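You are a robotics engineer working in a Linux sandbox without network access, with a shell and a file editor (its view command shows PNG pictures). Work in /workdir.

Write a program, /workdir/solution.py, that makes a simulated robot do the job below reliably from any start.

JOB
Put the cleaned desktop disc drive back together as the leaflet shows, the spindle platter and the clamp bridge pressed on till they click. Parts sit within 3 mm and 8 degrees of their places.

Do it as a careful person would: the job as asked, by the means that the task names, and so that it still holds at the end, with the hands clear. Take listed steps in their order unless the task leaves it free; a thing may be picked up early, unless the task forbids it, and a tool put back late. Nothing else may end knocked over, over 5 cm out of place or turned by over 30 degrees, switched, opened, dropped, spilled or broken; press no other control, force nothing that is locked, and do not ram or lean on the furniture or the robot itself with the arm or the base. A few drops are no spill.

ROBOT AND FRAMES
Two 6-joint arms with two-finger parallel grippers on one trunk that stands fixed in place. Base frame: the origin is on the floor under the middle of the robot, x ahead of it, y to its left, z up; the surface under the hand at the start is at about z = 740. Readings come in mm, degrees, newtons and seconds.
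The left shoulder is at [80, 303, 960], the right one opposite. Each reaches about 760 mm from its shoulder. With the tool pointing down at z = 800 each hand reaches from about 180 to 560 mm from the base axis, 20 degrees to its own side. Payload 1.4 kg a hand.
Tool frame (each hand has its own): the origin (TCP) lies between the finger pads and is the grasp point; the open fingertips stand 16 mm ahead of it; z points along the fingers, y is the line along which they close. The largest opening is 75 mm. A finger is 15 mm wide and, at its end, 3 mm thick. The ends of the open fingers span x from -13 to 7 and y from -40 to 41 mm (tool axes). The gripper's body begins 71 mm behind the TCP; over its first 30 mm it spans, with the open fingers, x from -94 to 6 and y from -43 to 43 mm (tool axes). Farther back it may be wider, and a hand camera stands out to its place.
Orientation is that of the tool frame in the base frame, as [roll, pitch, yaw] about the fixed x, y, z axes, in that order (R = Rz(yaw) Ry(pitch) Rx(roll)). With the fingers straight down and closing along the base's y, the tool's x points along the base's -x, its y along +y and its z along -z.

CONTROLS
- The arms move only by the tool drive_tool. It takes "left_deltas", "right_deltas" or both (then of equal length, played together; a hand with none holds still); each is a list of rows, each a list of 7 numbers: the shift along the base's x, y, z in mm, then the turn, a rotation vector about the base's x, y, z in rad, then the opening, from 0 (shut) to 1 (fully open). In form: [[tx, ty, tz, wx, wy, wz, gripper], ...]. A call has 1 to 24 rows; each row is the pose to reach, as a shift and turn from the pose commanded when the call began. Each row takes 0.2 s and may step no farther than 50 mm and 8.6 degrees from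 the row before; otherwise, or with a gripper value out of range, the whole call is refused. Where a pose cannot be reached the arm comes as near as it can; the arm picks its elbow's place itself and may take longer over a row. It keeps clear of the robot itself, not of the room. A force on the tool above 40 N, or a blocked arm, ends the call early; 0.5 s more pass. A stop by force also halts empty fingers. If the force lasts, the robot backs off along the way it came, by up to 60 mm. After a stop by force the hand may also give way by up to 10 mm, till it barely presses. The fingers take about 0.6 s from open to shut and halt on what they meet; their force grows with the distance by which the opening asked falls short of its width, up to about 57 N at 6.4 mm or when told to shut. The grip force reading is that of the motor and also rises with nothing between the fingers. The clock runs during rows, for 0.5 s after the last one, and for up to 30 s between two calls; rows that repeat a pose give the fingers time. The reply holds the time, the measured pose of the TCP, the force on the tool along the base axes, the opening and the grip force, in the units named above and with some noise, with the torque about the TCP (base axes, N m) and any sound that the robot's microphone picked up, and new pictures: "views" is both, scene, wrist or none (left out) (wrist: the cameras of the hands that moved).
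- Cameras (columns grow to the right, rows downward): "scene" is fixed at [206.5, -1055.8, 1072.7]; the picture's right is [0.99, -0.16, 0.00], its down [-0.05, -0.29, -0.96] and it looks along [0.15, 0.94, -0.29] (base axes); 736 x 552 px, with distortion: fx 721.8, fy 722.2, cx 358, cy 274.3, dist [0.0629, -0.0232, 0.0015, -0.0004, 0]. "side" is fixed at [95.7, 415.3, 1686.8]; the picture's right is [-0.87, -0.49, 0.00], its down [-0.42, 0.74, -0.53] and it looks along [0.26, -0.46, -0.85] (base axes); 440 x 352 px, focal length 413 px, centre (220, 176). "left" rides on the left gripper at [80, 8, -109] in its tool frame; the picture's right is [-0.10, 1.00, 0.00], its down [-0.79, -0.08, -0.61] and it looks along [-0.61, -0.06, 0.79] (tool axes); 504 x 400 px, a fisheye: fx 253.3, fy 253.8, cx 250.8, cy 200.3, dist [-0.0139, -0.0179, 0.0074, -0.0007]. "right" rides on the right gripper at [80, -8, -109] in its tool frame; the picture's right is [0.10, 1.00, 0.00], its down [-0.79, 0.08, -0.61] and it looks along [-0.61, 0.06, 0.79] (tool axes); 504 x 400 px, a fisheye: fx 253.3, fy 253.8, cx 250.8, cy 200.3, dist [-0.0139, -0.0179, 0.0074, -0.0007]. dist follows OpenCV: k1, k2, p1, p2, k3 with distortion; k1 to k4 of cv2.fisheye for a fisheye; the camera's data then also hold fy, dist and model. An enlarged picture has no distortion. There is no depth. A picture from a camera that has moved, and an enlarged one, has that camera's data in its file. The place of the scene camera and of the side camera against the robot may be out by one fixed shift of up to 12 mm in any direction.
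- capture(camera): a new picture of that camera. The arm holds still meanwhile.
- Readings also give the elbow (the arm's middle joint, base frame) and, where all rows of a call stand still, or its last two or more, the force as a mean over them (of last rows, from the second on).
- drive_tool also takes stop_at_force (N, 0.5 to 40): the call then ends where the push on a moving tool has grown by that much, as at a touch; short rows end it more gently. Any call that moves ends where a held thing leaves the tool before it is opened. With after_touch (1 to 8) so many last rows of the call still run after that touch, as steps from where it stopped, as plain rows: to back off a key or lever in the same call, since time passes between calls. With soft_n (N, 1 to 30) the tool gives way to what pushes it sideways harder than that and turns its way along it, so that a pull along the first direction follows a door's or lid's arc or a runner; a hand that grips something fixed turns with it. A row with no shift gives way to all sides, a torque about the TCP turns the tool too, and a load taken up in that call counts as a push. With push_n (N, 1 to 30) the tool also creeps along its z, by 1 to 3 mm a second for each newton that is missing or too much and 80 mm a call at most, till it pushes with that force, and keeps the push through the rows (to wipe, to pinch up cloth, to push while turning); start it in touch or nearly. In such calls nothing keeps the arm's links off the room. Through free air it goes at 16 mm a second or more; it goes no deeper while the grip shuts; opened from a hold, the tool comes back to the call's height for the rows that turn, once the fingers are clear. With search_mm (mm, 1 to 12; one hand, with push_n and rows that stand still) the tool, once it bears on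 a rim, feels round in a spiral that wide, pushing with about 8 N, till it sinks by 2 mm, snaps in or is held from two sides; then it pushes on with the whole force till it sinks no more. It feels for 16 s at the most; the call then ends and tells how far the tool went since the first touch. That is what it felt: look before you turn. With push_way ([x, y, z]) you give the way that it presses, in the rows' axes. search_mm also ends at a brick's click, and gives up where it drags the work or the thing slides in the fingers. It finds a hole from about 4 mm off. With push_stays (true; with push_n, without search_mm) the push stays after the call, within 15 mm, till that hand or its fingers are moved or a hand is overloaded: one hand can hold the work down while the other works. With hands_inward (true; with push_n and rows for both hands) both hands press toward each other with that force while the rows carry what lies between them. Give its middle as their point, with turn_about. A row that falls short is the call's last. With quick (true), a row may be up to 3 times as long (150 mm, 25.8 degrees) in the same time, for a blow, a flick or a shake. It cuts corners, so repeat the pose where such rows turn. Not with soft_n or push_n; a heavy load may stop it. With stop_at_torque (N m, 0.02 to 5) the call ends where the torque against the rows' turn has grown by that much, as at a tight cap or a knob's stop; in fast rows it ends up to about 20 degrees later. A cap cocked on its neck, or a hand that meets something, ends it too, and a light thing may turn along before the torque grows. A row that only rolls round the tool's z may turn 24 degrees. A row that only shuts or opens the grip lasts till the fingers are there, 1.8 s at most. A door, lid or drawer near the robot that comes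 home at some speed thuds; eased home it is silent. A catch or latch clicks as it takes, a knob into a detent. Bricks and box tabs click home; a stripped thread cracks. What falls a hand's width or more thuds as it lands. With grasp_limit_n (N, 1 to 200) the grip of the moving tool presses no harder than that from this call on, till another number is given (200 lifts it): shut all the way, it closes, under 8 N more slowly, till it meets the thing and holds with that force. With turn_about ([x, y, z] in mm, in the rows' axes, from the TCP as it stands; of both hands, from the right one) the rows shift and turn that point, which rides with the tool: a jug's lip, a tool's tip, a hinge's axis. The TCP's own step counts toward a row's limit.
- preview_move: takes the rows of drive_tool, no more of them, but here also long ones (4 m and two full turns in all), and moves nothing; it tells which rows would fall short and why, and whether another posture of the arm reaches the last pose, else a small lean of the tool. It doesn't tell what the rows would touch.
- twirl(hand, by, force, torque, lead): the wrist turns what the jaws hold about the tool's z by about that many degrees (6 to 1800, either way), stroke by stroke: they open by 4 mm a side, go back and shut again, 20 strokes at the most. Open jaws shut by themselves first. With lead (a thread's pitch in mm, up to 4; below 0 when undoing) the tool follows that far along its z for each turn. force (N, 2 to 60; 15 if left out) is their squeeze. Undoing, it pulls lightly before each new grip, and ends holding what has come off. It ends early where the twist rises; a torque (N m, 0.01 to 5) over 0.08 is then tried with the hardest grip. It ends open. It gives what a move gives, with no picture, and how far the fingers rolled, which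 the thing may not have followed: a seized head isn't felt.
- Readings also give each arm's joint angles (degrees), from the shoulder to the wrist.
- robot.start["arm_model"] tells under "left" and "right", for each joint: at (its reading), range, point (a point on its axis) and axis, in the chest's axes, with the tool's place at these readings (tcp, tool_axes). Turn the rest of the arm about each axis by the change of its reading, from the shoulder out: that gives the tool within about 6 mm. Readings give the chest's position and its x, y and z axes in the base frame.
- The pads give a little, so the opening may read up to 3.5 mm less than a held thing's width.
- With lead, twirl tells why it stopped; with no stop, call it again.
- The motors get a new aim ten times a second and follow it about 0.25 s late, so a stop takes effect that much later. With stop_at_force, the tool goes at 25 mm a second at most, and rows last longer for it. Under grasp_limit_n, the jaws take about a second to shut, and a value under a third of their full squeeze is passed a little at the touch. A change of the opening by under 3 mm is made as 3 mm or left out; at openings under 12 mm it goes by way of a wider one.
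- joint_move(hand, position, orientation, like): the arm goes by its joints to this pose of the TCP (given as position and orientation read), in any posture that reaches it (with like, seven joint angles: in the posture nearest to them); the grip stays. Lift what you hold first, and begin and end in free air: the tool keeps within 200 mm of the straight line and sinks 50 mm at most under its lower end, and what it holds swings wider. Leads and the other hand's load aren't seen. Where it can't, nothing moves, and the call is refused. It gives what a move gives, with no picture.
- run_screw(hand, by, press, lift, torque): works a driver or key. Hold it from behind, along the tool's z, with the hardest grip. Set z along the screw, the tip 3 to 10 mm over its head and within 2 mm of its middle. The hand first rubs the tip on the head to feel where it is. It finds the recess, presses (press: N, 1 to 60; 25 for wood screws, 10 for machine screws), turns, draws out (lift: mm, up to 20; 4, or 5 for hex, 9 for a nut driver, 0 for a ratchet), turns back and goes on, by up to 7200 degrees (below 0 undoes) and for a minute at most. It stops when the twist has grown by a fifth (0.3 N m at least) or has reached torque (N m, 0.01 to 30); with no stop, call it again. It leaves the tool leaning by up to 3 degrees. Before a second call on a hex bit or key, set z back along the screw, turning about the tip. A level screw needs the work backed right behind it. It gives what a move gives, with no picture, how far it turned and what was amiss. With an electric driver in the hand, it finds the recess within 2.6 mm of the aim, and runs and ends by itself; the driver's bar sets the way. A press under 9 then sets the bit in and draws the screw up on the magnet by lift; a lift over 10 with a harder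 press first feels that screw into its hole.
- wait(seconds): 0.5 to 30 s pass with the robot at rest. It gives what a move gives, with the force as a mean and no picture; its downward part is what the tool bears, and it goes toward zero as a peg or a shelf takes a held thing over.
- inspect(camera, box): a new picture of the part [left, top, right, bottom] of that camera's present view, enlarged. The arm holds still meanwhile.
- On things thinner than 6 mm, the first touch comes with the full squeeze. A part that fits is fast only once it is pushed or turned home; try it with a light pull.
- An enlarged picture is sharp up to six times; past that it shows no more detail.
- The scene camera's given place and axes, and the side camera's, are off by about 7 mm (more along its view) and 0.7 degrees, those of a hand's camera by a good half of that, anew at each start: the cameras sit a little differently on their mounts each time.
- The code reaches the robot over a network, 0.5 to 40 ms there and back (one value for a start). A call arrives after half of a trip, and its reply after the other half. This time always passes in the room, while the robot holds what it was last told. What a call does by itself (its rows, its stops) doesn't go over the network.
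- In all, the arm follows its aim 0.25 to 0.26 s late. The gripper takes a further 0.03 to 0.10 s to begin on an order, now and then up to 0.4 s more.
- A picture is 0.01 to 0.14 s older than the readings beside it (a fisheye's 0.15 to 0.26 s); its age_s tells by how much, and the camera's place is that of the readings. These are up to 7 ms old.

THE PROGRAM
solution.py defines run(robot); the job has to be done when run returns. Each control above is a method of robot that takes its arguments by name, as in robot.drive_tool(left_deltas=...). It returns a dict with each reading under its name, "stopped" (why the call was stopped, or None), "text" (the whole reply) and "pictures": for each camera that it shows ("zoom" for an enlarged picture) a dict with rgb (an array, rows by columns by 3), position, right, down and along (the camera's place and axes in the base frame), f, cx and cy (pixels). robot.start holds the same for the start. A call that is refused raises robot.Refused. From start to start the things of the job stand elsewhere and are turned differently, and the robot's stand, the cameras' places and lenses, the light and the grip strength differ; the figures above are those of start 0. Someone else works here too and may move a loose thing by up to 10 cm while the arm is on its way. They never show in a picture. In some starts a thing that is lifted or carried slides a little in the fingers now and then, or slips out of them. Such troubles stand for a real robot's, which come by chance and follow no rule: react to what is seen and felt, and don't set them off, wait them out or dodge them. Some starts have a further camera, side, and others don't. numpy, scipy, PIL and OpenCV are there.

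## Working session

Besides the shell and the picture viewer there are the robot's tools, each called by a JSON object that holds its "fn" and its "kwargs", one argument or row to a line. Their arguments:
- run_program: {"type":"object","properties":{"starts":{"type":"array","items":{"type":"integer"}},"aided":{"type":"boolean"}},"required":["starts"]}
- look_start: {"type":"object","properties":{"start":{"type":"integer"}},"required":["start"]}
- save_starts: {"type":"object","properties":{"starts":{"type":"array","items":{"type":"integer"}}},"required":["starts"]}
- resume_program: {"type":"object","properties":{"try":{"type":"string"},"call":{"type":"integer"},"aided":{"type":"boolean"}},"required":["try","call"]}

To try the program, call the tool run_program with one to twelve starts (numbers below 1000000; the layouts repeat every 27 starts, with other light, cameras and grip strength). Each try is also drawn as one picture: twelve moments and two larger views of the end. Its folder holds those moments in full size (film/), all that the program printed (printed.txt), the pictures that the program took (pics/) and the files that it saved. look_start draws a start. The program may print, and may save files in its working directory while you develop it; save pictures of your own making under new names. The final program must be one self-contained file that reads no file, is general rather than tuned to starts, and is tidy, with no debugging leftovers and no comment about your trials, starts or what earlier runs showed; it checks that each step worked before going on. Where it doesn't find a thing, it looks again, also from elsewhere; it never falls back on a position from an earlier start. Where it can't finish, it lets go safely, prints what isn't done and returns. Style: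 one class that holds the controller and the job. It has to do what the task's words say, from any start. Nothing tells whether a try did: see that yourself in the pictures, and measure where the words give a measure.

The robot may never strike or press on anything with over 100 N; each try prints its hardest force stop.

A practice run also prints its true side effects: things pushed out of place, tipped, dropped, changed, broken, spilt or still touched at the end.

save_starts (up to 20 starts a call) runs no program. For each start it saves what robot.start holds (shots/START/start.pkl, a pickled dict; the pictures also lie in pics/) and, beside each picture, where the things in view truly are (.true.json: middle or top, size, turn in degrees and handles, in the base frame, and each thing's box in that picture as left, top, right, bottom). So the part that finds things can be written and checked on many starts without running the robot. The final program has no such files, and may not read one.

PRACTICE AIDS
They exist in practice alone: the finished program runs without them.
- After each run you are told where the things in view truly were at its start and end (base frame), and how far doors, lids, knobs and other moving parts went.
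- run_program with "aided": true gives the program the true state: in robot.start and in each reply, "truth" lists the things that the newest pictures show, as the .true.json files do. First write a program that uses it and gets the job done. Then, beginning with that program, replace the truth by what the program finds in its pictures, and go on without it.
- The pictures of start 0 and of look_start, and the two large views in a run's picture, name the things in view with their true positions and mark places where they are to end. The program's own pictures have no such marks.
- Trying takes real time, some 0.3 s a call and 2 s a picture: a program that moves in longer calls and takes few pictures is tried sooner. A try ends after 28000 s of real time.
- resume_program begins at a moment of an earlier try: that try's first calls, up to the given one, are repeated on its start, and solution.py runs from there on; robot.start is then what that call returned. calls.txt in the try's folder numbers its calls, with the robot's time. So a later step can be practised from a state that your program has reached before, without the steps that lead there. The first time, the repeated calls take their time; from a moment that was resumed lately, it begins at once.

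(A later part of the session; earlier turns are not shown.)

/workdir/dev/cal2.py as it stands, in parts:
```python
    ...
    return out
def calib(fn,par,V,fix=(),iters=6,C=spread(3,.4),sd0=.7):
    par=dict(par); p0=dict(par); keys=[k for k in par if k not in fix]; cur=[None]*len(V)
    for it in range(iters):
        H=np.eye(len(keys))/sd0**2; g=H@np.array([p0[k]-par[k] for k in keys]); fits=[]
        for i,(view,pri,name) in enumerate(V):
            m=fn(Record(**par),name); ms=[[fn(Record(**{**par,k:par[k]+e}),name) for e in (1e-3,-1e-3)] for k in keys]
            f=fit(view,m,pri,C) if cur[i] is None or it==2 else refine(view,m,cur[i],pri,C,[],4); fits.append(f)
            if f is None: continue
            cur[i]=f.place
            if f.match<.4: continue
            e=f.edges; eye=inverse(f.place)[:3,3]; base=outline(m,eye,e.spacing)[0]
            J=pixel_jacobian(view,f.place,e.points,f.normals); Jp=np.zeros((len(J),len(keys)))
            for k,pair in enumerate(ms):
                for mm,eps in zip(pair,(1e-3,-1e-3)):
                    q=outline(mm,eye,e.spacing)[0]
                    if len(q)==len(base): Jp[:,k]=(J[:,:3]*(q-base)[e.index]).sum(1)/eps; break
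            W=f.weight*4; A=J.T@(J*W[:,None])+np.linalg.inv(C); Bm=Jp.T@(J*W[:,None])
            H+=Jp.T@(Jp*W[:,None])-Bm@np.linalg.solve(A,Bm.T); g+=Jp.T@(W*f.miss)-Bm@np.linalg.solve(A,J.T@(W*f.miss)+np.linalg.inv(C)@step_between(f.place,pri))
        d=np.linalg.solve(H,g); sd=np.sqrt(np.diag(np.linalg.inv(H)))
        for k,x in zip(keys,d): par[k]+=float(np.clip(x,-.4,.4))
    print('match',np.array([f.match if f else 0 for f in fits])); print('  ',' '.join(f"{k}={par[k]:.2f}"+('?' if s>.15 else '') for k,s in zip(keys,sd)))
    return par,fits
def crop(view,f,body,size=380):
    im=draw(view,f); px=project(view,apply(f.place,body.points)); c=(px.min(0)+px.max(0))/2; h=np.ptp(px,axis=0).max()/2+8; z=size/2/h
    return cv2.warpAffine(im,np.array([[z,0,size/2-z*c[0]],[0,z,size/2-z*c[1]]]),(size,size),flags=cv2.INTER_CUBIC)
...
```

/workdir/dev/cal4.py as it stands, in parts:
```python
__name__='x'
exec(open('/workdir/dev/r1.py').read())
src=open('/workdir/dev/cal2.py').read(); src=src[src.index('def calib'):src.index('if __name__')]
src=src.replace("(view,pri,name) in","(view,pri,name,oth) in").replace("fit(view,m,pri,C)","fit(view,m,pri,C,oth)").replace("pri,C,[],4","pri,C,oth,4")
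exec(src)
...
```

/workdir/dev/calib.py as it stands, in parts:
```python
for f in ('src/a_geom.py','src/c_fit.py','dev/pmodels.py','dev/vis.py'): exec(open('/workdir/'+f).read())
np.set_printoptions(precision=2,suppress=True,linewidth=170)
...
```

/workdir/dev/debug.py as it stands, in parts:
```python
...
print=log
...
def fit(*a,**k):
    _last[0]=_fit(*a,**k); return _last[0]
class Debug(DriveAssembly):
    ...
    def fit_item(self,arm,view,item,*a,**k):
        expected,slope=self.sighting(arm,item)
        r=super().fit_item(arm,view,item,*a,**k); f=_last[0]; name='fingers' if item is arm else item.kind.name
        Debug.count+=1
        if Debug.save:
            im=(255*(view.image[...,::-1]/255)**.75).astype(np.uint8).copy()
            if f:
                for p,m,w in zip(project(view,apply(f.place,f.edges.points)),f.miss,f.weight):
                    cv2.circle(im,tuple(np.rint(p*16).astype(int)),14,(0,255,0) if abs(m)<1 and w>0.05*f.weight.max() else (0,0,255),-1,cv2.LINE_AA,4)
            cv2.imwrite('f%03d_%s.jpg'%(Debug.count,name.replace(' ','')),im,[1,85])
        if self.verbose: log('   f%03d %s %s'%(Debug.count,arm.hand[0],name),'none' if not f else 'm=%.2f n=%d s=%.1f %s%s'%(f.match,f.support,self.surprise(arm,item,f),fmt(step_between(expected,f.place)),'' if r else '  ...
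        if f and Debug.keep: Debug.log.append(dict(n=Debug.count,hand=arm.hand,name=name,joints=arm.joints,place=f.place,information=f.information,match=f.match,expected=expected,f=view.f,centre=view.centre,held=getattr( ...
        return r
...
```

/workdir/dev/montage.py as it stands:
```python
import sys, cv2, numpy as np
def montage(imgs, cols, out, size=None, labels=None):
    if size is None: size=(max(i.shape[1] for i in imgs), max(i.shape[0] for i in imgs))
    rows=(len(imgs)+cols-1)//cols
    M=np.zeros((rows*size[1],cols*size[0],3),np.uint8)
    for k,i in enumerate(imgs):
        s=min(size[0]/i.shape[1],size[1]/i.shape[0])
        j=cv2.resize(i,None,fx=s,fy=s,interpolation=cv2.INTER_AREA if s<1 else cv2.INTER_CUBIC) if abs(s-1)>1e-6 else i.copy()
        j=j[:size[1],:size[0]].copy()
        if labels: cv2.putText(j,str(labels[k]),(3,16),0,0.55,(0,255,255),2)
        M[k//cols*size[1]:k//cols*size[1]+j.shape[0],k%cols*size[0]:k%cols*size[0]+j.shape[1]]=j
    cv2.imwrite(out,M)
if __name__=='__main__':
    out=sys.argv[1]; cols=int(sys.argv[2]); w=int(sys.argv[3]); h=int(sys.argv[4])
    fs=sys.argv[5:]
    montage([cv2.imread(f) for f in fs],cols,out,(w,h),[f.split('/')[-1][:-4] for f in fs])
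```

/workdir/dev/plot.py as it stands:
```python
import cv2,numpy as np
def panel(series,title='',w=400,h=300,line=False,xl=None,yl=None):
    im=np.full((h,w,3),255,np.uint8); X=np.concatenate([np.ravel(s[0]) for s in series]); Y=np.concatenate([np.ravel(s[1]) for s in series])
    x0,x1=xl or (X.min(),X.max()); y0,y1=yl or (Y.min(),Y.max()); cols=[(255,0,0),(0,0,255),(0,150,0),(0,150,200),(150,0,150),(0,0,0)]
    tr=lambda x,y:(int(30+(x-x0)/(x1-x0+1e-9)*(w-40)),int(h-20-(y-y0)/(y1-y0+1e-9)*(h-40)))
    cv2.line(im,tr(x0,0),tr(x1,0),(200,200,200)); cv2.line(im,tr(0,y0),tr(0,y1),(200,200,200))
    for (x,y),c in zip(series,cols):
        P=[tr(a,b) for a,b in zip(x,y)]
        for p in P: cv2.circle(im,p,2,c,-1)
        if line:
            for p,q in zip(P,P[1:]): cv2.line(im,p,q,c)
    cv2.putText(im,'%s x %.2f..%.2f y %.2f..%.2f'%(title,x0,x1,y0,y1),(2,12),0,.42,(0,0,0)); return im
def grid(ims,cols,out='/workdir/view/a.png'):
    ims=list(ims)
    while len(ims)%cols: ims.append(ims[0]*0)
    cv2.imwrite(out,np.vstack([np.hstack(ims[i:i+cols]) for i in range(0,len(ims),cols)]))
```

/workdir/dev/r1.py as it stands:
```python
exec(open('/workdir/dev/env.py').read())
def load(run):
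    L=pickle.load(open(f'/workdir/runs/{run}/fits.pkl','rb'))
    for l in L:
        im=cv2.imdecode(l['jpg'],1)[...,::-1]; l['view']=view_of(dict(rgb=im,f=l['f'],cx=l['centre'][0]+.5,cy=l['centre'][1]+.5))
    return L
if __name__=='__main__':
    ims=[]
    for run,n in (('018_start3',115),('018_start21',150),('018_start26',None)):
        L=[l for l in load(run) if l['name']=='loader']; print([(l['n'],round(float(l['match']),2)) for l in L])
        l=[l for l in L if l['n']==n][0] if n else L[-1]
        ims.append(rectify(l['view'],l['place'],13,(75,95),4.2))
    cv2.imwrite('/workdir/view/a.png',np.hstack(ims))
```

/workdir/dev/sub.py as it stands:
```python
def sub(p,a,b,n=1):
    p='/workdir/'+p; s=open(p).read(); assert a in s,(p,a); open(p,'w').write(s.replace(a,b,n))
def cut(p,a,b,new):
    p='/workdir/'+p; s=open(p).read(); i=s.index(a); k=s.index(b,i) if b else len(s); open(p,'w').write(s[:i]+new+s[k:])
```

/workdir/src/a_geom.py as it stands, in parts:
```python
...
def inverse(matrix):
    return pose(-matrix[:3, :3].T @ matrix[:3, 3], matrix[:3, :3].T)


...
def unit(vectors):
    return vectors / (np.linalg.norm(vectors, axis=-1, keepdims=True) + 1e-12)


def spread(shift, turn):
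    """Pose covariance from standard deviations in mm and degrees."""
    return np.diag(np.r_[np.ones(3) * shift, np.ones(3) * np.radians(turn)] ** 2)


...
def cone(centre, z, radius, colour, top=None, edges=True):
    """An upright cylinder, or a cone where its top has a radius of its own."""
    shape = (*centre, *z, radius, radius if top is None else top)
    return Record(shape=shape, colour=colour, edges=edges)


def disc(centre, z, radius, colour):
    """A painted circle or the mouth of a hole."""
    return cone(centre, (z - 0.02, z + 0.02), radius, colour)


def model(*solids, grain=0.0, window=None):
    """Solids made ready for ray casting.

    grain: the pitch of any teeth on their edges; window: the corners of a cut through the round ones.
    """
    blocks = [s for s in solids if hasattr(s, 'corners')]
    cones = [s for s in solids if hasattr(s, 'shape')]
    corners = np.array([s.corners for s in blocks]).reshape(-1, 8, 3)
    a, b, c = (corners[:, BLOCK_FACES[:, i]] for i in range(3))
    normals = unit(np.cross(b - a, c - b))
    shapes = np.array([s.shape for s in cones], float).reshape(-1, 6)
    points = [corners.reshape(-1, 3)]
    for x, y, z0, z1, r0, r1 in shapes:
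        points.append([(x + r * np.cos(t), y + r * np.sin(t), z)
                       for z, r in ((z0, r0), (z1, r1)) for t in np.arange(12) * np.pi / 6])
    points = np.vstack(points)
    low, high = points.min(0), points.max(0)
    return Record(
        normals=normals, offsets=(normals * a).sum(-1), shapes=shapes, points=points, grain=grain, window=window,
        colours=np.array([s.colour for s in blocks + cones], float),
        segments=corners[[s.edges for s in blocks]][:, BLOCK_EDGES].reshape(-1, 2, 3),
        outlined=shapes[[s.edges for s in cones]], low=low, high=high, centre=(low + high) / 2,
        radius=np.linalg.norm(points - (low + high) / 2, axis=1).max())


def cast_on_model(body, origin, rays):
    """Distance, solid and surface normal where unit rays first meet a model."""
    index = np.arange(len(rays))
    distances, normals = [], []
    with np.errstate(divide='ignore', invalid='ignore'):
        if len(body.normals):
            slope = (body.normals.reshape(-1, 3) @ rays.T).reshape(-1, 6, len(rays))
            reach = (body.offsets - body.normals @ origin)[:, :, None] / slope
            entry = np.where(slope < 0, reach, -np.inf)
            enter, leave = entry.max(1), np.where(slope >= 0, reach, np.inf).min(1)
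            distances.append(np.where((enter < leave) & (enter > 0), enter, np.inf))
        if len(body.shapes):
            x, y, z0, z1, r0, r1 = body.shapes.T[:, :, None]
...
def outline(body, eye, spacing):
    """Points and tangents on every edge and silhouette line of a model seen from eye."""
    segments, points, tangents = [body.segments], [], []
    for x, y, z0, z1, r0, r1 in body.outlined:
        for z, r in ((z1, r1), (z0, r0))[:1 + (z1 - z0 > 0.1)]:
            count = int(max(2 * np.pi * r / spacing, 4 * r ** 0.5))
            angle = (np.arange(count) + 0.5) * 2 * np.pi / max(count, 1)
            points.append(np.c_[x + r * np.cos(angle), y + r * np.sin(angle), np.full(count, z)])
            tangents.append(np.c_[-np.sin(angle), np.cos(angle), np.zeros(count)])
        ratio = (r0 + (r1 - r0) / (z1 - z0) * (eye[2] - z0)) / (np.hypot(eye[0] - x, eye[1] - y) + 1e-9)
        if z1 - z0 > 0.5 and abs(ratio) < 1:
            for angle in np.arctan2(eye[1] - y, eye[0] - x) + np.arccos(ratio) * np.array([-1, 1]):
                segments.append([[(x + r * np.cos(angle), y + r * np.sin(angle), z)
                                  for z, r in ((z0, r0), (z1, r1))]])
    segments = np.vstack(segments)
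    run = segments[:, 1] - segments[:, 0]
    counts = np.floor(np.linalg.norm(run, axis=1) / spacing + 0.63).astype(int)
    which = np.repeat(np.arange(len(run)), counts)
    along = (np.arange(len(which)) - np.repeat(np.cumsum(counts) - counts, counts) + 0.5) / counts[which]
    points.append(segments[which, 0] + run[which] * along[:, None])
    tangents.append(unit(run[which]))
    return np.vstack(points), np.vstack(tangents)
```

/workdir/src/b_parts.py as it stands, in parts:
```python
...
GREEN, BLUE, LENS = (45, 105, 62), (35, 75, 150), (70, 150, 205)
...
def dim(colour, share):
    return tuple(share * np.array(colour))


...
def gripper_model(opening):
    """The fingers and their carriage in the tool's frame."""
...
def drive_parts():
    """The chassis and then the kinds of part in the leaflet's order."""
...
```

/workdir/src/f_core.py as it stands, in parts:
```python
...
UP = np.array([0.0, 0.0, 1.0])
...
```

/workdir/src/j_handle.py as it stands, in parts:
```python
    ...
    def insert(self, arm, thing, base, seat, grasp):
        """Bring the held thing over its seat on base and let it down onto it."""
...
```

{"fn": "run_program", "kwargs": {
  "starts": [21,26,9],
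  "aided": true
}}

```text
start 21: the program ran to its end; ended at 498 s after 453 calls; force stops 0; side effects: none; picture: runs/019_start21/film.png
truly, at the start (base frame, mm): drive chassis middle [454.0, -10.0, 762.0], turned 94.0 degrees; controller board middle [550.0, -380.0, 753.0], turned -126.0 degrees; rubber damper middle [464.0, -364.0, 744.0], turned 13.0 degrees; rubber damper middle [313.0, -369.0, 744.0], turned 78.0 degrees; rubber damper middle [573.0, -79.0, 744.0], turned -46.0 degrees; rubber damper middle [618.0, -262.0, 744.0], turned -11.0 degrees; motor deck middle [416.0, -259.0, 754.0], turned -36.0 degrees; laser pickup middle [467.0, -439.0, 745.0], turned -93.0 degrees; large gear middle [549.0, -157.0, 747.0], turned 77.0 degrees; small gear middle [560.0, -480.0, 747.0], turned 136.0 degrees; medium gear middle [314.0, -46.0, 747.0], turned 176.0 degrees; disc loader middle [546.0, 171.0, 756.0], turned -83.0 degrees; clamp disc middle [619.0, -100.0, 746.0], turned -21.0 degrees; spindle platter middle [409.0, -450.0, 745.0], turned 133.0 degrees; clamp bridge middle [471.0, 293.0, 753.0], turned -7.0 degrees; antistatic pad middle [471.0, 293.0, 744.0], turned -97.0 degrees
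truly, at the end (base frame, mm): drive chassis middle [454.0, -10.0, 762.0], turned 94.0 degrees; controller board middle [435.0, -12.0, 748.0], turned 94.0 degrees; rubber damper middle [389.0, 23.0, 749.0], turned -44.0 degrees; rubber damper middle [396.0, -53.0, 748.0], turned 143.0 degrees; rubber damper middle [474.0, 30.0, 749.0], turned 21.0 degrees; rubber damper middle [474.0, -59.0, 749.0], turned -147.0 degrees; motor deck middle [435.0, -12.0, 762.0], turned 94.0 degrees; laser pickup middle [417.0, -13.0, 761.0], turned 94.0 degrees; large gear middle [525.0, -30.0, 761.0], turned 107.0 degrees; small gear middle [512.0, -8.0, 751.0], turned 167.0 degrees; medium gear middle [511.0, 18.0, 751.0], turned -157.0 degrees; disc loader middle [461.0, -9.0, 772.0], turned 94.0 degrees; clamp disc middle [463.0, -10.0, 781.0], turned -13.0 degrees; spindle platter middle [462.0, -9.0, 769.0], turned -158.0 degrees; clamp bridge middle [462.0, -10.0, 781.0], turned -86.0 degrees; antistatic pad middle [471.0, 293.0, 744.0], turned -97.0 degrees
  seated board [-0.6 -0.4  0.7] [-0.   0.4  0. ] t=39
  seated damper [ 0.1 -0.   0.3] [-0.1 -0.1 47.7] t=65
  seated damper [-0.1  0.4  0.1] [   0.1    0.  -131.5] t=92
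  seated damper [-0.7 -1.9  6.3] [ -0.6   0.1 -41.9] t=120
  seated damper [ 0.3 -0.5 -0. ] [  0.2  -0.3 -71.8] t=150
  seated yellow gear [-0.  -0.5  0.1] [  0.1   0.2 107. ] t=183
  seated red gear [-0.1  0.  -0. ] [ 0.   0.  72.9] t=214
  seated white gear [ 1.9 -3.1 17.1] [-0.7 -0.5  0.3] t=252
  seated deck [-0.   0.3  1.5] [-0.5  1.6 -0.2] t=283
  pressed 30 [0.9, 0.6, 11.7] True
  seated platter [ 0.2 -0.4 -1.3] [  0.6  -0.7 108.5] t=316
  seated pickup [ 0.1  0.7 -0.7] [ 0.2  0.5 -0.1] t=349
  seated loader [ 0.5 -2.2  5. ] [-1.   1.  -0.1] t=423
  pressed 70 [-5.9, 5.9, 24.3] True
  seated bridge [-0.8  0.2  1. ] [ 0.2 -0.3  0.1] t=458
  seated clamp [-0.1  0.6 -0.2] [-0.3 -0.1 71.8] t=492

start 26: the program ran to its end; ended at 474 s after 435 calls; force stops 0; side effects: none; picture: runs/019_start26/film.png
truly, at the start (base frame, mm): drive chassis middle [461.0, 25.0, 762.0], turned 100.0 degrees; controller board middle [538.0, -316.0, 753.0], turned -99.0 degrees; rubber damper middle [259.0, -220.0, 744.0], turned -137.0 degrees; rubber damper middle [343.0, 24.0, 744.0], turned 94.0 degrees; rubber damper middle [307.0, -63.0, 744.0], turned -99.0 degrees; rubber damper middle [306.0, -488.0, 744.0], turned -45.0 degrees; motor deck middle [461.0, -198.0, 758.0], turned -156.0 degrees; laser pickup middle [422.0, -310.0, 745.0], turned 94.0 degrees; large gear middle [359.0, -201.0, 747.0], turned -87.0 degrees; small gear middle [323.0, -360.0, 747.0], turned 41.0 degrees; medium gear middle [576.0, -162.0, 747.0], turned 106.0 degrees; disc loader middle [456.0, 215.0, 756.0], turned -87.0 degrees; clamp disc middle [251.0, 47.0, 746.0], turned 107.0 degrees; spindle platter middle [524.0, -100.0, 745.0], turned -144.0 degrees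; clamp bridge middle [526.0, 359.0, 753.0], turned -18.0 degrees; antistatic pad middle [493.0, -185.0, 745.0], turned -90.0 degrees
truly, at the end (base frame, mm): drive chassis middle [461.0, 25.0, 762.0], turned 99.0 degrees; controller board middle [442.0, 22.0, 748.0], turned 99.0 degrees; rubber damper middle [406.0, -23.0, 748.0], turned -125.0 degrees; rubber damper middle [465.0, 72.0, 747.0], turned 155.0 degrees; rubber damper middle [394.0, 52.0, 748.0], turned 179.0 degrees; rubber damper middle [489.0, -9.0, 748.0], turned 82.0 degrees; motor deck middle [442.0, 21.0, 761.0], turned 99.0 degrees; laser pickup middle [424.0, 18.0, 760.0], turned 100.0 degrees; large gear middle [524.0, 3.0, 751.0], turned -94.0 degrees; small gear middle [532.0, 42.0, 753.0], turned 125.0 degrees; medium gear middle [515.0, 58.0, 751.0], turned 124.0 degrees; disc loader middle [466.0, 25.0, 769.0], turned 99.0 degrees; clamp disc middle [469.0, 27.0, 781.0], turned 160.0 degrees; spindle platter middle [469.0, 26.0, 768.0], turned -128.0 degrees; clamp bridge middle [469.0, 26.0, 781.0], turned -81.0 degrees; antistatic pad middle [526.0, 359.0, 744.0], turned -109.0 degrees
truly, parts that move: flat return box lid flap turns from 90 (shut) to 0 (open) degrees: 0 at the start, 0 to 0 on the way, 0 at the end
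  seated board [ 0.2 -0.5  0.7] [ 0.1  0.4 -0. ] t=46
  seated damper [-0.4  0.4  0.5] [ -0.2  -0.  136. ] t=71
  seated damper [0.  0.5 0.2] [-0.   0.2 83.6] t=97
SETBACK the damper is not in the hand
  seated damper [-0.6  0.3  0.4] [ -0.1   0.1 -11.8] t=142
SETBACK the left arm was stopped (stopped in row 5 (left hand): the held thing left the tool; the commanded pose is now the measured one)
NO WAY damper
  seated yellow gear [0.3 0.1 0.4] [-0.2 -0.  20.6] t=202
  seated red gear [ 3.4 -7.1 18.2] [ -1.6  -1.4 -23.9] t=245
  seated white gear [ 0.  -0.1  0.5] [  0.    0.1 168.5] t=270
  seated deck [0.  0.  0.5] [-0.1 -0.1 -0. ] t=298
  pressed 50 [-4.6, -4.1, 19.2] True
  seated platter [ 0.1 -0.3 -0.9] [  0.1  -0.1 132.2] t=330
  seated pickup [-0.2  0.1 -0.6] [ 0.5 -0.1  0.3] t=357
  seated loader [-0.2 -0.9  0.8] [ 0.1  0.  -0.1] t=393
  pressed 60 [-3.1, 2.3, 19.0] True
  seated bridge [-0.1  0.   0.2] [ 0.3 -0.6  0.1] t=444
  seated clamp [-0.6 -0.2  0.3] [  -0.3    0.6 -120.2] t=468

start 9: the program ran to its end; ended at 501 s after 444 calls; force stops 0; side effects: none; picture: runs/019_start9/film.png
truly, at the start (base frame, mm): drive chassis middle [469.0, 102.0, 762.0], turned -82.0 degrees; controller board middle [645.0, -193.0, 753.0], turned -72.0 degrees; rubber damper middle [629.0, 65.0, 744.0], turned 111.0 degrees; rubber damper middle [633.0, -271.0, 744.0], turned -171.0 degrees; rubber damper middle [637.0, 28.0, 744.0], turned -38.0 degrees; rubber damper middle [332.0, -175.0, 744.0], turned -149.0 degrees; motor deck middle [389.0, -70.0, 748.0], turned 136.0 degrees; laser pickup middle [348.0, -243.0, 745.0], turned -90.0 degrees; large gear middle [561.0, 242.0, 747.0], turned 167.0 degrees; small gear middle [547.0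, -251.0, 747.0], turned -157.0 degrees; medium gear middle [528.0, -183.0, 747.0], turned -126.0 degrees; disc loader middle [416.0, 298.0, 756.0], turned -90.0 degrees; clamp disc middle [311.0, 95.0, 746.0], turned 57.0 degrees; spindle platter middle [438.0, -198.0, 745.0], turned 176.0 degrees; clamp bridge middle [483.0, 479.0, 753.0], turned 27.0 degrees; antistatic pad middle [420.0, 298.0, 747.0], turned -90.0 degrees
truly, at the end (base frame, mm): drive chassis middle [470.0, 102.0, 762.0], turned -82.0 degrees; controller board middle [490.0, 105.0, 748.0], turned -82.0 degrees; rubber damper middle [526.0, 148.0, 748.0], turned -61.0 degrees; motor deck middle [488.0, 105.0, 761.0], turned -83.0 degrees; laser pickup middle [505.0, 107.0, 760.0], turned -83.0 degrees; large gear middle [408.0, 127.0, 751.0], turned 147.0 degrees; small gear middle [412.0, 97.0, 751.0], turned -118.0 degrees; medium gear middle [415.0, 70.0, 751.0], turned -97.0 degrees; disc loader middle [466.0, 102.0, 769.0], turned -82.0 degrees; clamp disc middle [460.0, 102.0, 781.0], turned 86.0 degrees; spindle platter middle [461.0, 101.0, 768.0], turned -154.0 degrees; clamp bridge middle [462.0, 101.0, 781.0], turned -82.0 degrees; antistatic pad middle [420.0, 298.0, 747.0], turned -90.0 degrees; antistatic pad middle [483.0, 479.0, 744.0], turned -63.0 degrees; flat return box lid flap middle [468.0, -557.0, 741.0], turned to 0.0 degrees (shut 90.0, open 0.0); flat return box left lid wing middle [361.0, -647.0, 741.0], turned to 0.0 degrees (shut 90.0, open 0.0)
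truly, parts that move: flat return box lid flap turns from 90 (shut) to 0 (open) degrees: 0 at the start, 0 to 0 on the way, 0 at the end; flat return box left lid wing turns from 90 (shut) to 0 (open) degrees: 0 at the start, 0 to 0 on the way, 0 at the end
  seated board [-0.3  0.5  0.3] [-0.3  0.1 -0.1] t=31
SETBACK the damper is not in the hand
  seated damper [ 0.4  0.3 -0.2] [ 0.5 -0.1 20.4] t=84
  seated damper [0.1 0.6 0.1] [  0.5   0.4 -79.3] t=117
  seated damper [ 0.2 -0.7  0.3] [ 0.1 -0.1 69.9] t=160
  seated damper [-0.4  0.7 -9.3] [  7.2   5.  161.1] t=188
  seated yellow gear [ 0.3 -0.5  0.5] [ -0.1   0.1 -13.8] t=226
  seated red gear [-0.2  0.2  0.1] [ -0.1  -0.3 -35.8] t=253
  seated white gear [-0.3  0.2  0.6] [  -0.1   -0.2 -131.8] t=287
  seated deck [0.3 0.2 0.3] [0.1 0.  0. ] t=324
  pressed 60 [-8.0, -7.7, 18.5] True
  seated platter [-0.5  1.3 -1.1] [ -0.2   0.  -72.5] t=372
  seated pickup [-0.5  0.3 -0.5] [ 0.2 -0.   0. ] t=399
  seated loader [-0.5  0.3  0.5] [ 0.1  0.  -0.1] t=435
  pressed 40 [0.8, -2.7, 13.8] True
  seated bridge [-0.1 -0.   0.3] [-0.4 -0.3  0.2] t=472
  seated clamp [ 0.1 -0.8  0. ] [  0.5  -1.  167.9] t=496
```

```bash
cd /workdir; for s in 21 26 9; do echo "#### $s"; sed -n '/== damper 0/,/== yellow/p' runs/019_start$s/log.txt | grep -E "==|pick|seen|SETB|down|damper m=0.[0-5]" | cut -c1-100 | head -40; done; sed -n '/== white/,/seated white/p' runs/019_start21/log.txt | cut -c1-110 | head -50
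```

```text
#### 21
== damper 0 right tilt -10 w 13 cost 0.3 t=39 real 46
  pick 0.6 12.2 1.8 [-0.2  0.1 -0.5] [0.  1.2 1.2]
  seen   [ 0.7  1.3 13.4] [ 1.3 -0.8 13.4] [ 0.1 -0.  47.6]
  down [ 0.3  0.5 -0.9] [1.3, 1.9, 0.9]
== damper 1 right tilt -10 w 13 cost 0.6 t=65 real 74
  pick 1.0 11.9 1.5 [ 0.5 -0.1  0.2] [ 0.  -0.   0.1]
  seen   [-0.4 -0.4 10.8] [-0.3  0.4 10.8] [   0.2   -0.3 -131.4]
  down [ 0.7  0.1 -0.3] [-0.6, -1.1, 2.0]
== damper 2 right tilt 20 w 13 cost 0.6 t=92 real 102
   f045 r damper m=0.59 n=133 s=5.8 [ 1.9  0.8 -1.4] [-1.7 -6.9 -6. ]
  pick 1.4 11.7 3.4 [ 2.8  0.7 -0.8] [-1.7 -6.7 -5.6]
   f046 r damper m=0.57 n=132 s=12.3 [ 3.2  2.  -2.6] [ 9.4 -9.8  1.8]
   f048 r damper m=0.57 n=131 s=2.1 [ 0.9  0.4 -1.4] [ 0.4  0.9 -3.1]
   f050 r damper m=0.54 n=132 s=1.6 [ 0.4  0.2 -0.5] [ 0.5  0.2 -3. ]
  seen   [ 0.5  0.6 14.1] [ 0.6 -0.5 14.1] [  0.1   0.  -41.8]
  down [ 1.9 -0.6  6.4] [-0.5, -0.4, 2.2]
   f053 r damper m=0.21 n=141 s=7.5 [-6.7  0.2 -6.6] [-4.  10.6  2.7] REJECT
== damper 3 right tilt 20 w 13 cost 0.7 t=120 real 132
   f056 r damper m=0.45 n=136 s=1.5 [-0.1 -0.6  1.7] [-0.3  0.4  0.4]
  pick 1.8 11.6 3.0 [-0.  -0.2  0.7] [-0.1  0.2  0.1]
   f057 r damper m=0.30 n=199 s=17.7 [-3.4 -4.6  3.1] [11.2  7.2 -1. ] REJECT
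   f059 r damper m=0.31 n=203 s=17.6 [-3.5 -5.2  3.7] [11.7  6.4 -0.6] REJECT
   f061 r damper m=0.30 n=184 s=14.5 [-2.4 -3.8  1.9] [6.7 0.3 0.2] REJECT
  seen   [ 0.2  0.7 10. ] [ 0.7 -0.2 10. ] [  0.    0.1 -71.9]
  down [-0.1  0.4 -0.8] [0.1, 0.5, 1.6]
== yellow gear 0 left tilt 20 w 13 cost 0.3 t=150 real 161
#### 26
== damper 0 right tilt 0 w 13 cost 0.8 t=46 real 57
  pick 0.6 13.0 0.8 [-0.7  0.3 -1. ] [0.1 0.3 0. ]
  seen   [-1.5 -1.4  3.1] [-1.1  1.7  3.1] [ -0.7   0.5 136.6]
  down [-0.9 -1.1 -0.1] [-0.4, -0.6, 1.0]
== damper 1 right tilt -10 w 13 cost 0.6 t=71 real 82
  pick 1.0 11.9 1.3 [-0.8  1.   0.3] [ 0.7 -0.4 -0.2]
  seen   [-0.1 -0.  11.1] [-0.   0.2 11.1] [ 0.  -0.1 83.5]
  down [-0.5 -0.4 -0.5] [-1.3, -1.8, 0.8]
== damper 2 right tilt 20 w 13 cost 0.4 t=97 real 113
   f052 r damper m=0.37 n=131 s=1.3 [-0.5 -0.7  1.6] [0.  0.1 0.3] REJECT
SETBACK the damper is not in the hand
== damper 2 right tilt 20 w 13 cost 0.4 t=114 real 126
   f055 r damper m=0.52 n=123 s=2.0 [ 1.6 -1.6  0.7] [0.5 0.  0.2]
  pick 1.7 11.3 3.1 [ 0.4 -0.1  1. ] [ 0.1 -0.   0.2]
   f056 r damper m=0.50 n=126 s=0.6 [ 0.1  0.  -0. ] [ 0.4 -0.3  0.6]
   f058 r damper m=0.59 n=127 s=0.8 [-0. -0.  0.] [-0.6  0.1  0.4]
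  seen   [-0.4 -0.6 10. ] [-0.5  0.5 10. ] [  0.1   0.1 -11.9]
  down [-0.8 -0.9 -0.1] [-1.3, -1.5, 2.8]
== damper 3 left tilt 10 w 13 cost 0.1 t=142 real 156
  pick 1.8 11.6 3.7 [-4.  -1.   0.5] [-2.5 14.8 -0.3]
SETBACK the left arm was stopped (stopped in row 5 (left hand): the held thing left the tool; the co
== yellow gear 0 right tilt 28 w 13 cost 0.6 t=167 real 176
#### 9
== damper 0 left tilt 35 w 13 cost 3.1 t=31 real 39
   f024 l damper m=0.35 n=182 s=2.2 [ 1.3 -0.4  1.8] [1.1 0.1 0. ] REJECT
SETBACK the damper is not in the hand
== damper 0 left tilt 35 w 13 cost 3.1 t=56 real 55
  pick 0.8999999999999999 12.0 2.4 [0.3 1.3 0.3] [ 0.5 -2.2 -0.4]
  seen   [ 1.8 -0.3 13.5] [ 0.5  1.7 13.5] [ 0.4 -0.3 21.1]
  down [ 1.4 -0.3 -0.6] [-0.5, -0.3, 0.8]
== damper 1 right tilt 41 w 13 cost 2.3 t=84 real 85
  pick 1.0 12.0 1.7 [-1.6  0.2  0.1] [-0.3  1.3  1.9]
  seen   [-0.4 -0.2 12.3] [ 0.1 -0.4 12.3] [  0.6   0.4 -79.3]
  down [ 0.5  0.1 -0.4] [-1.5, -1.7, 1.1]
== damper 2 left tilt 41 w 13 cost 2.2 t=117 real 119
  pick 1.4 11.8 3.0 [ 4.7  1.2 -0.1] [ 0.1 -5.   0.6]
  seen   [-2.9 -1.3 16.6] [ 0.9 -3.1 16.6] [ 8.7 -5.6 70.8]
   f056 l damper m=0.47 n=162 s=1.6 [-1.7 -0.6  1. ] [ 0.1 -0.6 -1.1]
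  seen   [-0.2 -0.2 11.8] [ 0.1 -0.2 11.8] [-0.3  0.2 70.1]
  down [-0.7 -0.3 -0.1] [-0.9, 0.8, 1.8]
== damper 3 left tilt 35 w 13 cost 1.0 t=160 real 161
   f064 l damper m=0.57 n=140 s=2.0 [-0.9 -0.7 -0.7] [-1.3  2.   0.5]
  pick 1.8 11.5 2.7 [-1.7 -1.3  0.4] [-1.1  1.6  0. ]
  seen   [ 0.7 -2.4 14.6] [ 2.4  0.4 14.6] [ -6.2  -0.7 155.7]
  down [ 2.8 -3.3  3.7] [-1.6, 0.7, 2.9]
   f072 l damper m=0.42 n=64 s=6.3 [  3.9   4.1 -11.9] [ 5.5 -4.8  5.1]
== yellow gear 0 right tilt 20 w 13 cost 0.4 t=188 real 191
== white gear 0 right tilt 20 w 13 cost 0.2 t=214 real 222
   f087 r white gear m=0.89 n=363 s=0.5 [ 0.5  0.3 -0.3] [ 0.2 -0.1  0. ]
   f088 r white gear m=0.84 n=386 s=0.8 [-0.5 -0.2 -0.2] [ 0.2 -0.1 -0. ]
   f089 r white gear m=0.64 n=321 s=1.0 [-0.1  0.   0.9] [0.3 0.2 1.2]
  pick 75 11.4 57.1 [-0.   0.  -0.7] [ 0.2 -0.   0.3]
   f090 r white gear m=0.59 n=323 s=0.6 [-0.1  0.4  0.4] [0.1 0.1 0. ] REJECT
   f091 r chassis m=0.90 n=584 s=0.6 [-0.1 -0.1 -0. ] [ 0.1 -0.2  0.1]
   f092 r white gear m=0.66 n=325 s=0.7 [-0.2  0.4  0.5] [ 0.1  0.1 -0. ]
   f093 r chassis m=0.87 n=579 s=0.6 [0.2 0.3 0.1] [ 0.  -0.   0.1]
  entry [-0.  -0.7 20.4] 18.2
  plunge [ 1.5  0.6 17.5] [-0.9, -0.6, 3.1]
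   f094 r white gear m=0.67 n=325 s=0.6 [-0.1  0.3  0.3] [-0.  0.  0.]
   f095 r chassis m=0.88 n=580 s=0.8 [ 0.1 -0.1 -0.5] [-0.  -0.  -0.1]
  seen   [ 1.8  0.8 18.4] [ 0.8 -1.7 18.4] [-0.4 -0.2  0.3]
   f096 r white gear m=0.66 n=325 s=0.4 [-0.1  0.2  0.3] [ 0.  0. -0.]
   f097 r chassis m=0.87 n=580 s=1.3 [ 0.1 -0.2  0.7] [-0.1 -0.   0. ]
  entry [-0.4 -0.4 21.6] 18.2
  plunge [ 1.3  0.7 18.1] [2.4, 1.4, 3.5]
   f098 r white gear m=0.67 n=325 s=0.5 [-0.1  0.2  0.2] [-0.   0.   0.1]
   f099 r chassis m=0.88 n=580 s=1.0 [ 0.   0.1 -0.6] [ 0. -0. -0.]
  seen   [ 1.6  0.8 18.5] [ 0.7 -1.6 18.5] [-0.2 -0.1  0.3]
   f100 r white gear m=0.68 n=327 s=0.6 [-0.  -0.  -0.1] [-0.  -0.   0.3]
   f101 r chassis m=0.76 n=696 s=6.1 [ 0.2 -1.2  2.9] [-0.2 -0.2  0. ]
  entry [-0.2  0.5 20.3] 18.2
  plunge [ 1.   0.7 15.6] [0.8, 0.2, 2.2]
   f102 r white gear m=0.66 n=328 s=0.6 [-0.1 -0.  -0. ] [ 0.   0.1 -0.7]
   f103 r chassis m=0.87 n=575 s=4.5 [-0.4  1.  -2.3] [ 0.3 -0.  -0.1]
  seen   [ 2.5  1.2 18.4] [ 1.1 -2.5 18.4] [-0.7 -0.1  0.2]
   f104 r white gear m=0.65 n=327 s=0.5 [-0.  -0.  -0.1] [0.1 0.1 0. ]
   f105 r chassis m=0.88 n=574 s=1.1 [ 0.  -0.   0.6] [-0.  0.  0.]
  entry [-0.2  0.4 20.5] 18.2
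  plunge [ 1.4  1.6 17.2] [-2.1, -0.4, 2.0]
   f106 r white gear m=0.67 n=327 s=0.6 [-0. -0. -0.] [ 0.   0.  -0.1]
   f107 r chassis m=0.88 n=570 s=1.8 [-0.   0.7 -0.8] [0.  0.  0.1]
  seen   [ 2.   1.5 18.5] [ 1.5 -2.  18.5] [-0.4 -0.3  0.1]
  down [ 3.   2.1 17.2] [-0.8, -0.7, 6.1]
   f108 r chassis m=0.86 n=496 s=1.7 [ 0.1 -0.3  1.3] [-0.2  0.1 -0. ]
   f109 r white gear m=0.26 n=292 s=1.9 [ 0.8  0.8 -4.5] [ 1.4 -0.7 -0. ] REJECT
  seated white gear [ 1.9 -3.1 17.1] [-0.7 -0.5  0.3] t=252
```

```bash
cd /workdir; r=runs/019_start21; python3 dev/montage.py view/a.png 5 390 390 $r/f088* $r/f092* $r/f094* $r/f095* $r/f109* $r/f045* $r/f046* $r/f056* $r/f057* $(ls runs/019_start26/f052*) $r/f02[6-9]_damper* runs/019_start9/f056* runs/019_start9/f064* runs/019_start9/f072*
```

```text
(no output)
```

View /workdir/view/a.png

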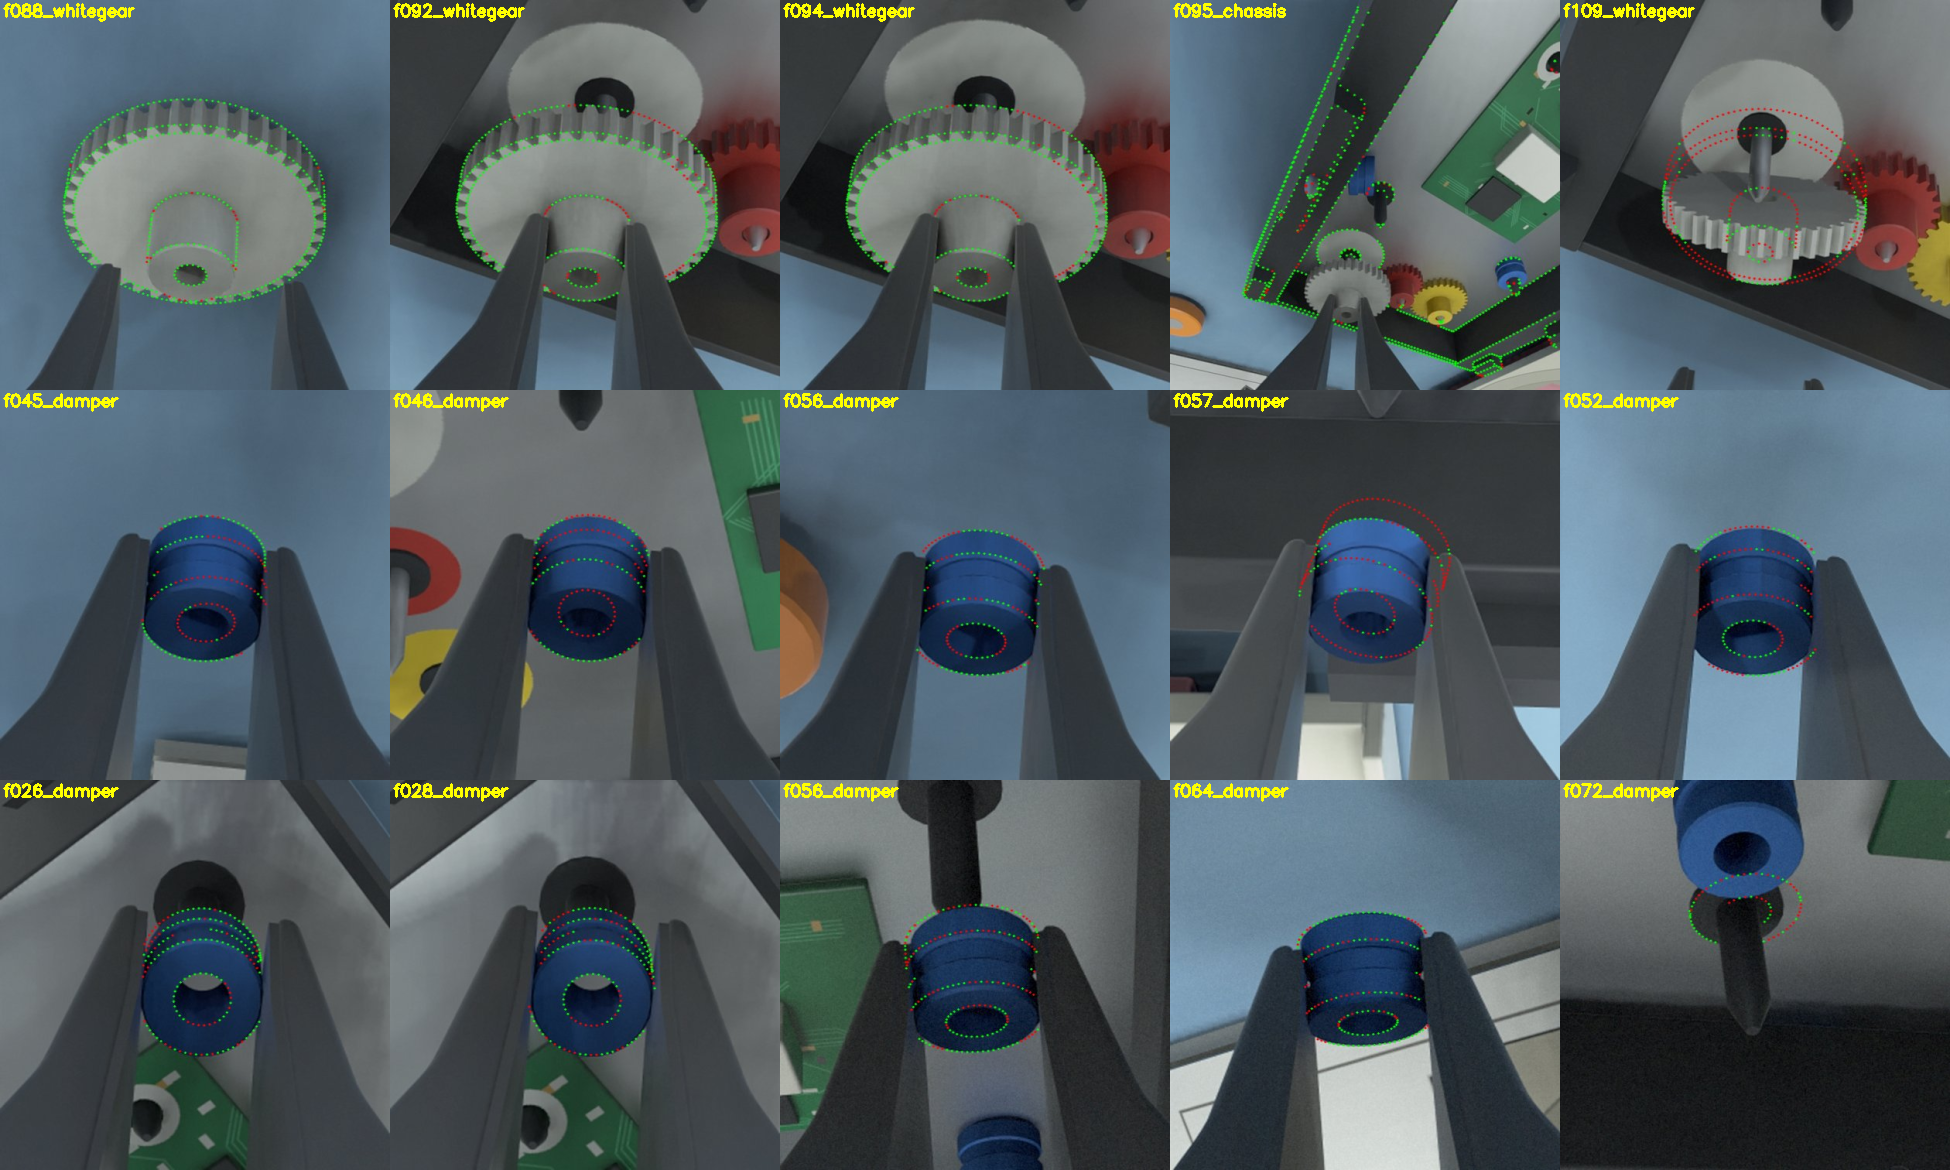

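```bash
cd /workdir; export OMP_NUM_THREADS=1 OPENBLAS_NUM_THREADS=1; python3 - <<'EOF'
import sys; sys.path.insert(0,'/workdir/dev')
from sub import sub,cut
sub('src/a_geom.py','def model(*solids, grain=0.0, window=None):','def model(*solids, grain=0.0, window=None, stretch=np.eye(3)):')
sub('src/a_geom.py','window: the corners of a cut through the round ones.\n','window: the corners of a cut through the round ones;\n    stretch: a matrix that deforms them all.\n')
sub('src/a_geom.py','grain=grain, window=window,','grain=grain, window=window,\n        stretch=stretch, shrink=np.linalg.inv(stretch),')
sub('src/a_geom.py','''    index = np.arange(len(rays))
    distances, normals = [], []
''','''    origin, rays = body.shrink @ origin, rays @ body.shrink.T
    index, distances = np.arange(len(rays)), []
''')
sub('src/a_geom.py','''    segments, points, tangents = [body.segments], [], []
''','''    eye, segments, points, tangents = body.shrink @ eye, [body.segments], [], []
''')
sub('src/a_geom.py','return np.vstack(points), np.vstack(tangents)','return np.vstack(points) @ body.stretch.T, np.vstack(tangents) @ body.stretch.T')
EOF
cat > dev/cal5.py <<'EOF'
__name__='x'
exec(open('/workdir/dev/r1.py').read())
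src=open('/workdir/dev/cal2.py').read(); src=src[src.index('def calib'):src.index('if __name__')]
src=src.replace("(view,pri,name) in","(view,pri,name,oth) in").replace("fit(view,m,pri,C)","fit(view,m,pri,C,oth)").replace("pri,C,[],4","pri,C,oth,4").replace("f.match<.4","f.match<.25")
exec(src)
from plot import grid
K={k.name:k for k in drive_parts()}
V=[]
for r in ('018_start21','018_start26','019_start21','019_start26','019_start9'):
    L=load(r)
    for a,l in zip(L,L[1:]):
        if l['name']=='damper' and l['held'] and a['name']=='damper' and not a['held']:
            y=(inverse(l['expected'])@l['tool'])[:3,1]; y[2]=0
            V.append((l['view'],l['expected'],(l['width'],unit(y)),[(K[n].body,p) for n,p in l['scene']]+[(gripper_model(l['width']),l['tool'])]))
V.sort(key=lambda v:v[2][0]); print([round(v[2][0],1) for v in V])
def fn(p,wy):
    w,y=wy; q=max(0,p.w0-w)/13; x=np.cross(y,UP)
    S=(1-p.sy*q)*np.outer(y,y)+(1+p.sx*q)*np.outer(x,x)+(1+p.sz*q)*np.outer(UP,UP)
    return model(cone((0,0),(.2,3.1),6.5,BLUE),cone((0,0),(3.1,5.9),5.5,BLUE,edges=False),cone((0,0),(5.9,8.7),6.5,BLUE),disc((0,0),9,2.93,dim(BLUE,.3)),stretch=S)
par,fits=calib(fn,dict(w0=13,sx=.1,sy=1,sz=0.1),V,iters=6,C=spread(1.3,3),sd0=.5)
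grid([crop(v[0],f,fn(Record(**par),v[2]),320) for v,f in zip(V,fits) if f][::2][:18],6)
EOF
timeout 280 python3 dev/cal5.py
```

```text
[7.8, 7.8, 8.1, 8.3, 8.3, 8.4, 8.4, 8.4, 8.6, 8.6, 8.7, 10.5, 10.5, 10.9, 11.1, 11.1, 11.1, 11.1, 11.1, 11.1, 11.3, 11.5, 11.6, 11.6, 11.6, 11.6, 11.7, 11.7, 11.8, 11.9, 11.9, 12.0, 12.0, 12.1, 12.2, 12.6, 13.0]
match [0.68 0.59 0.75 0.68 0.62 0.71 0.73 0.63 0.61 0.61 0.71 0.77 0.72 0.81 0.76 0.75 0.78 0.92 0.78 0.76 0.75 0.74 0.77 0.79 0.74 0.72 0.84 0.81 0.79 0.84 0.85 0.81 0.77 0.8  0.87 0.4  0.87]
   w0=12.54 sx=-0.04 sy=1.07 sz=0.10
```

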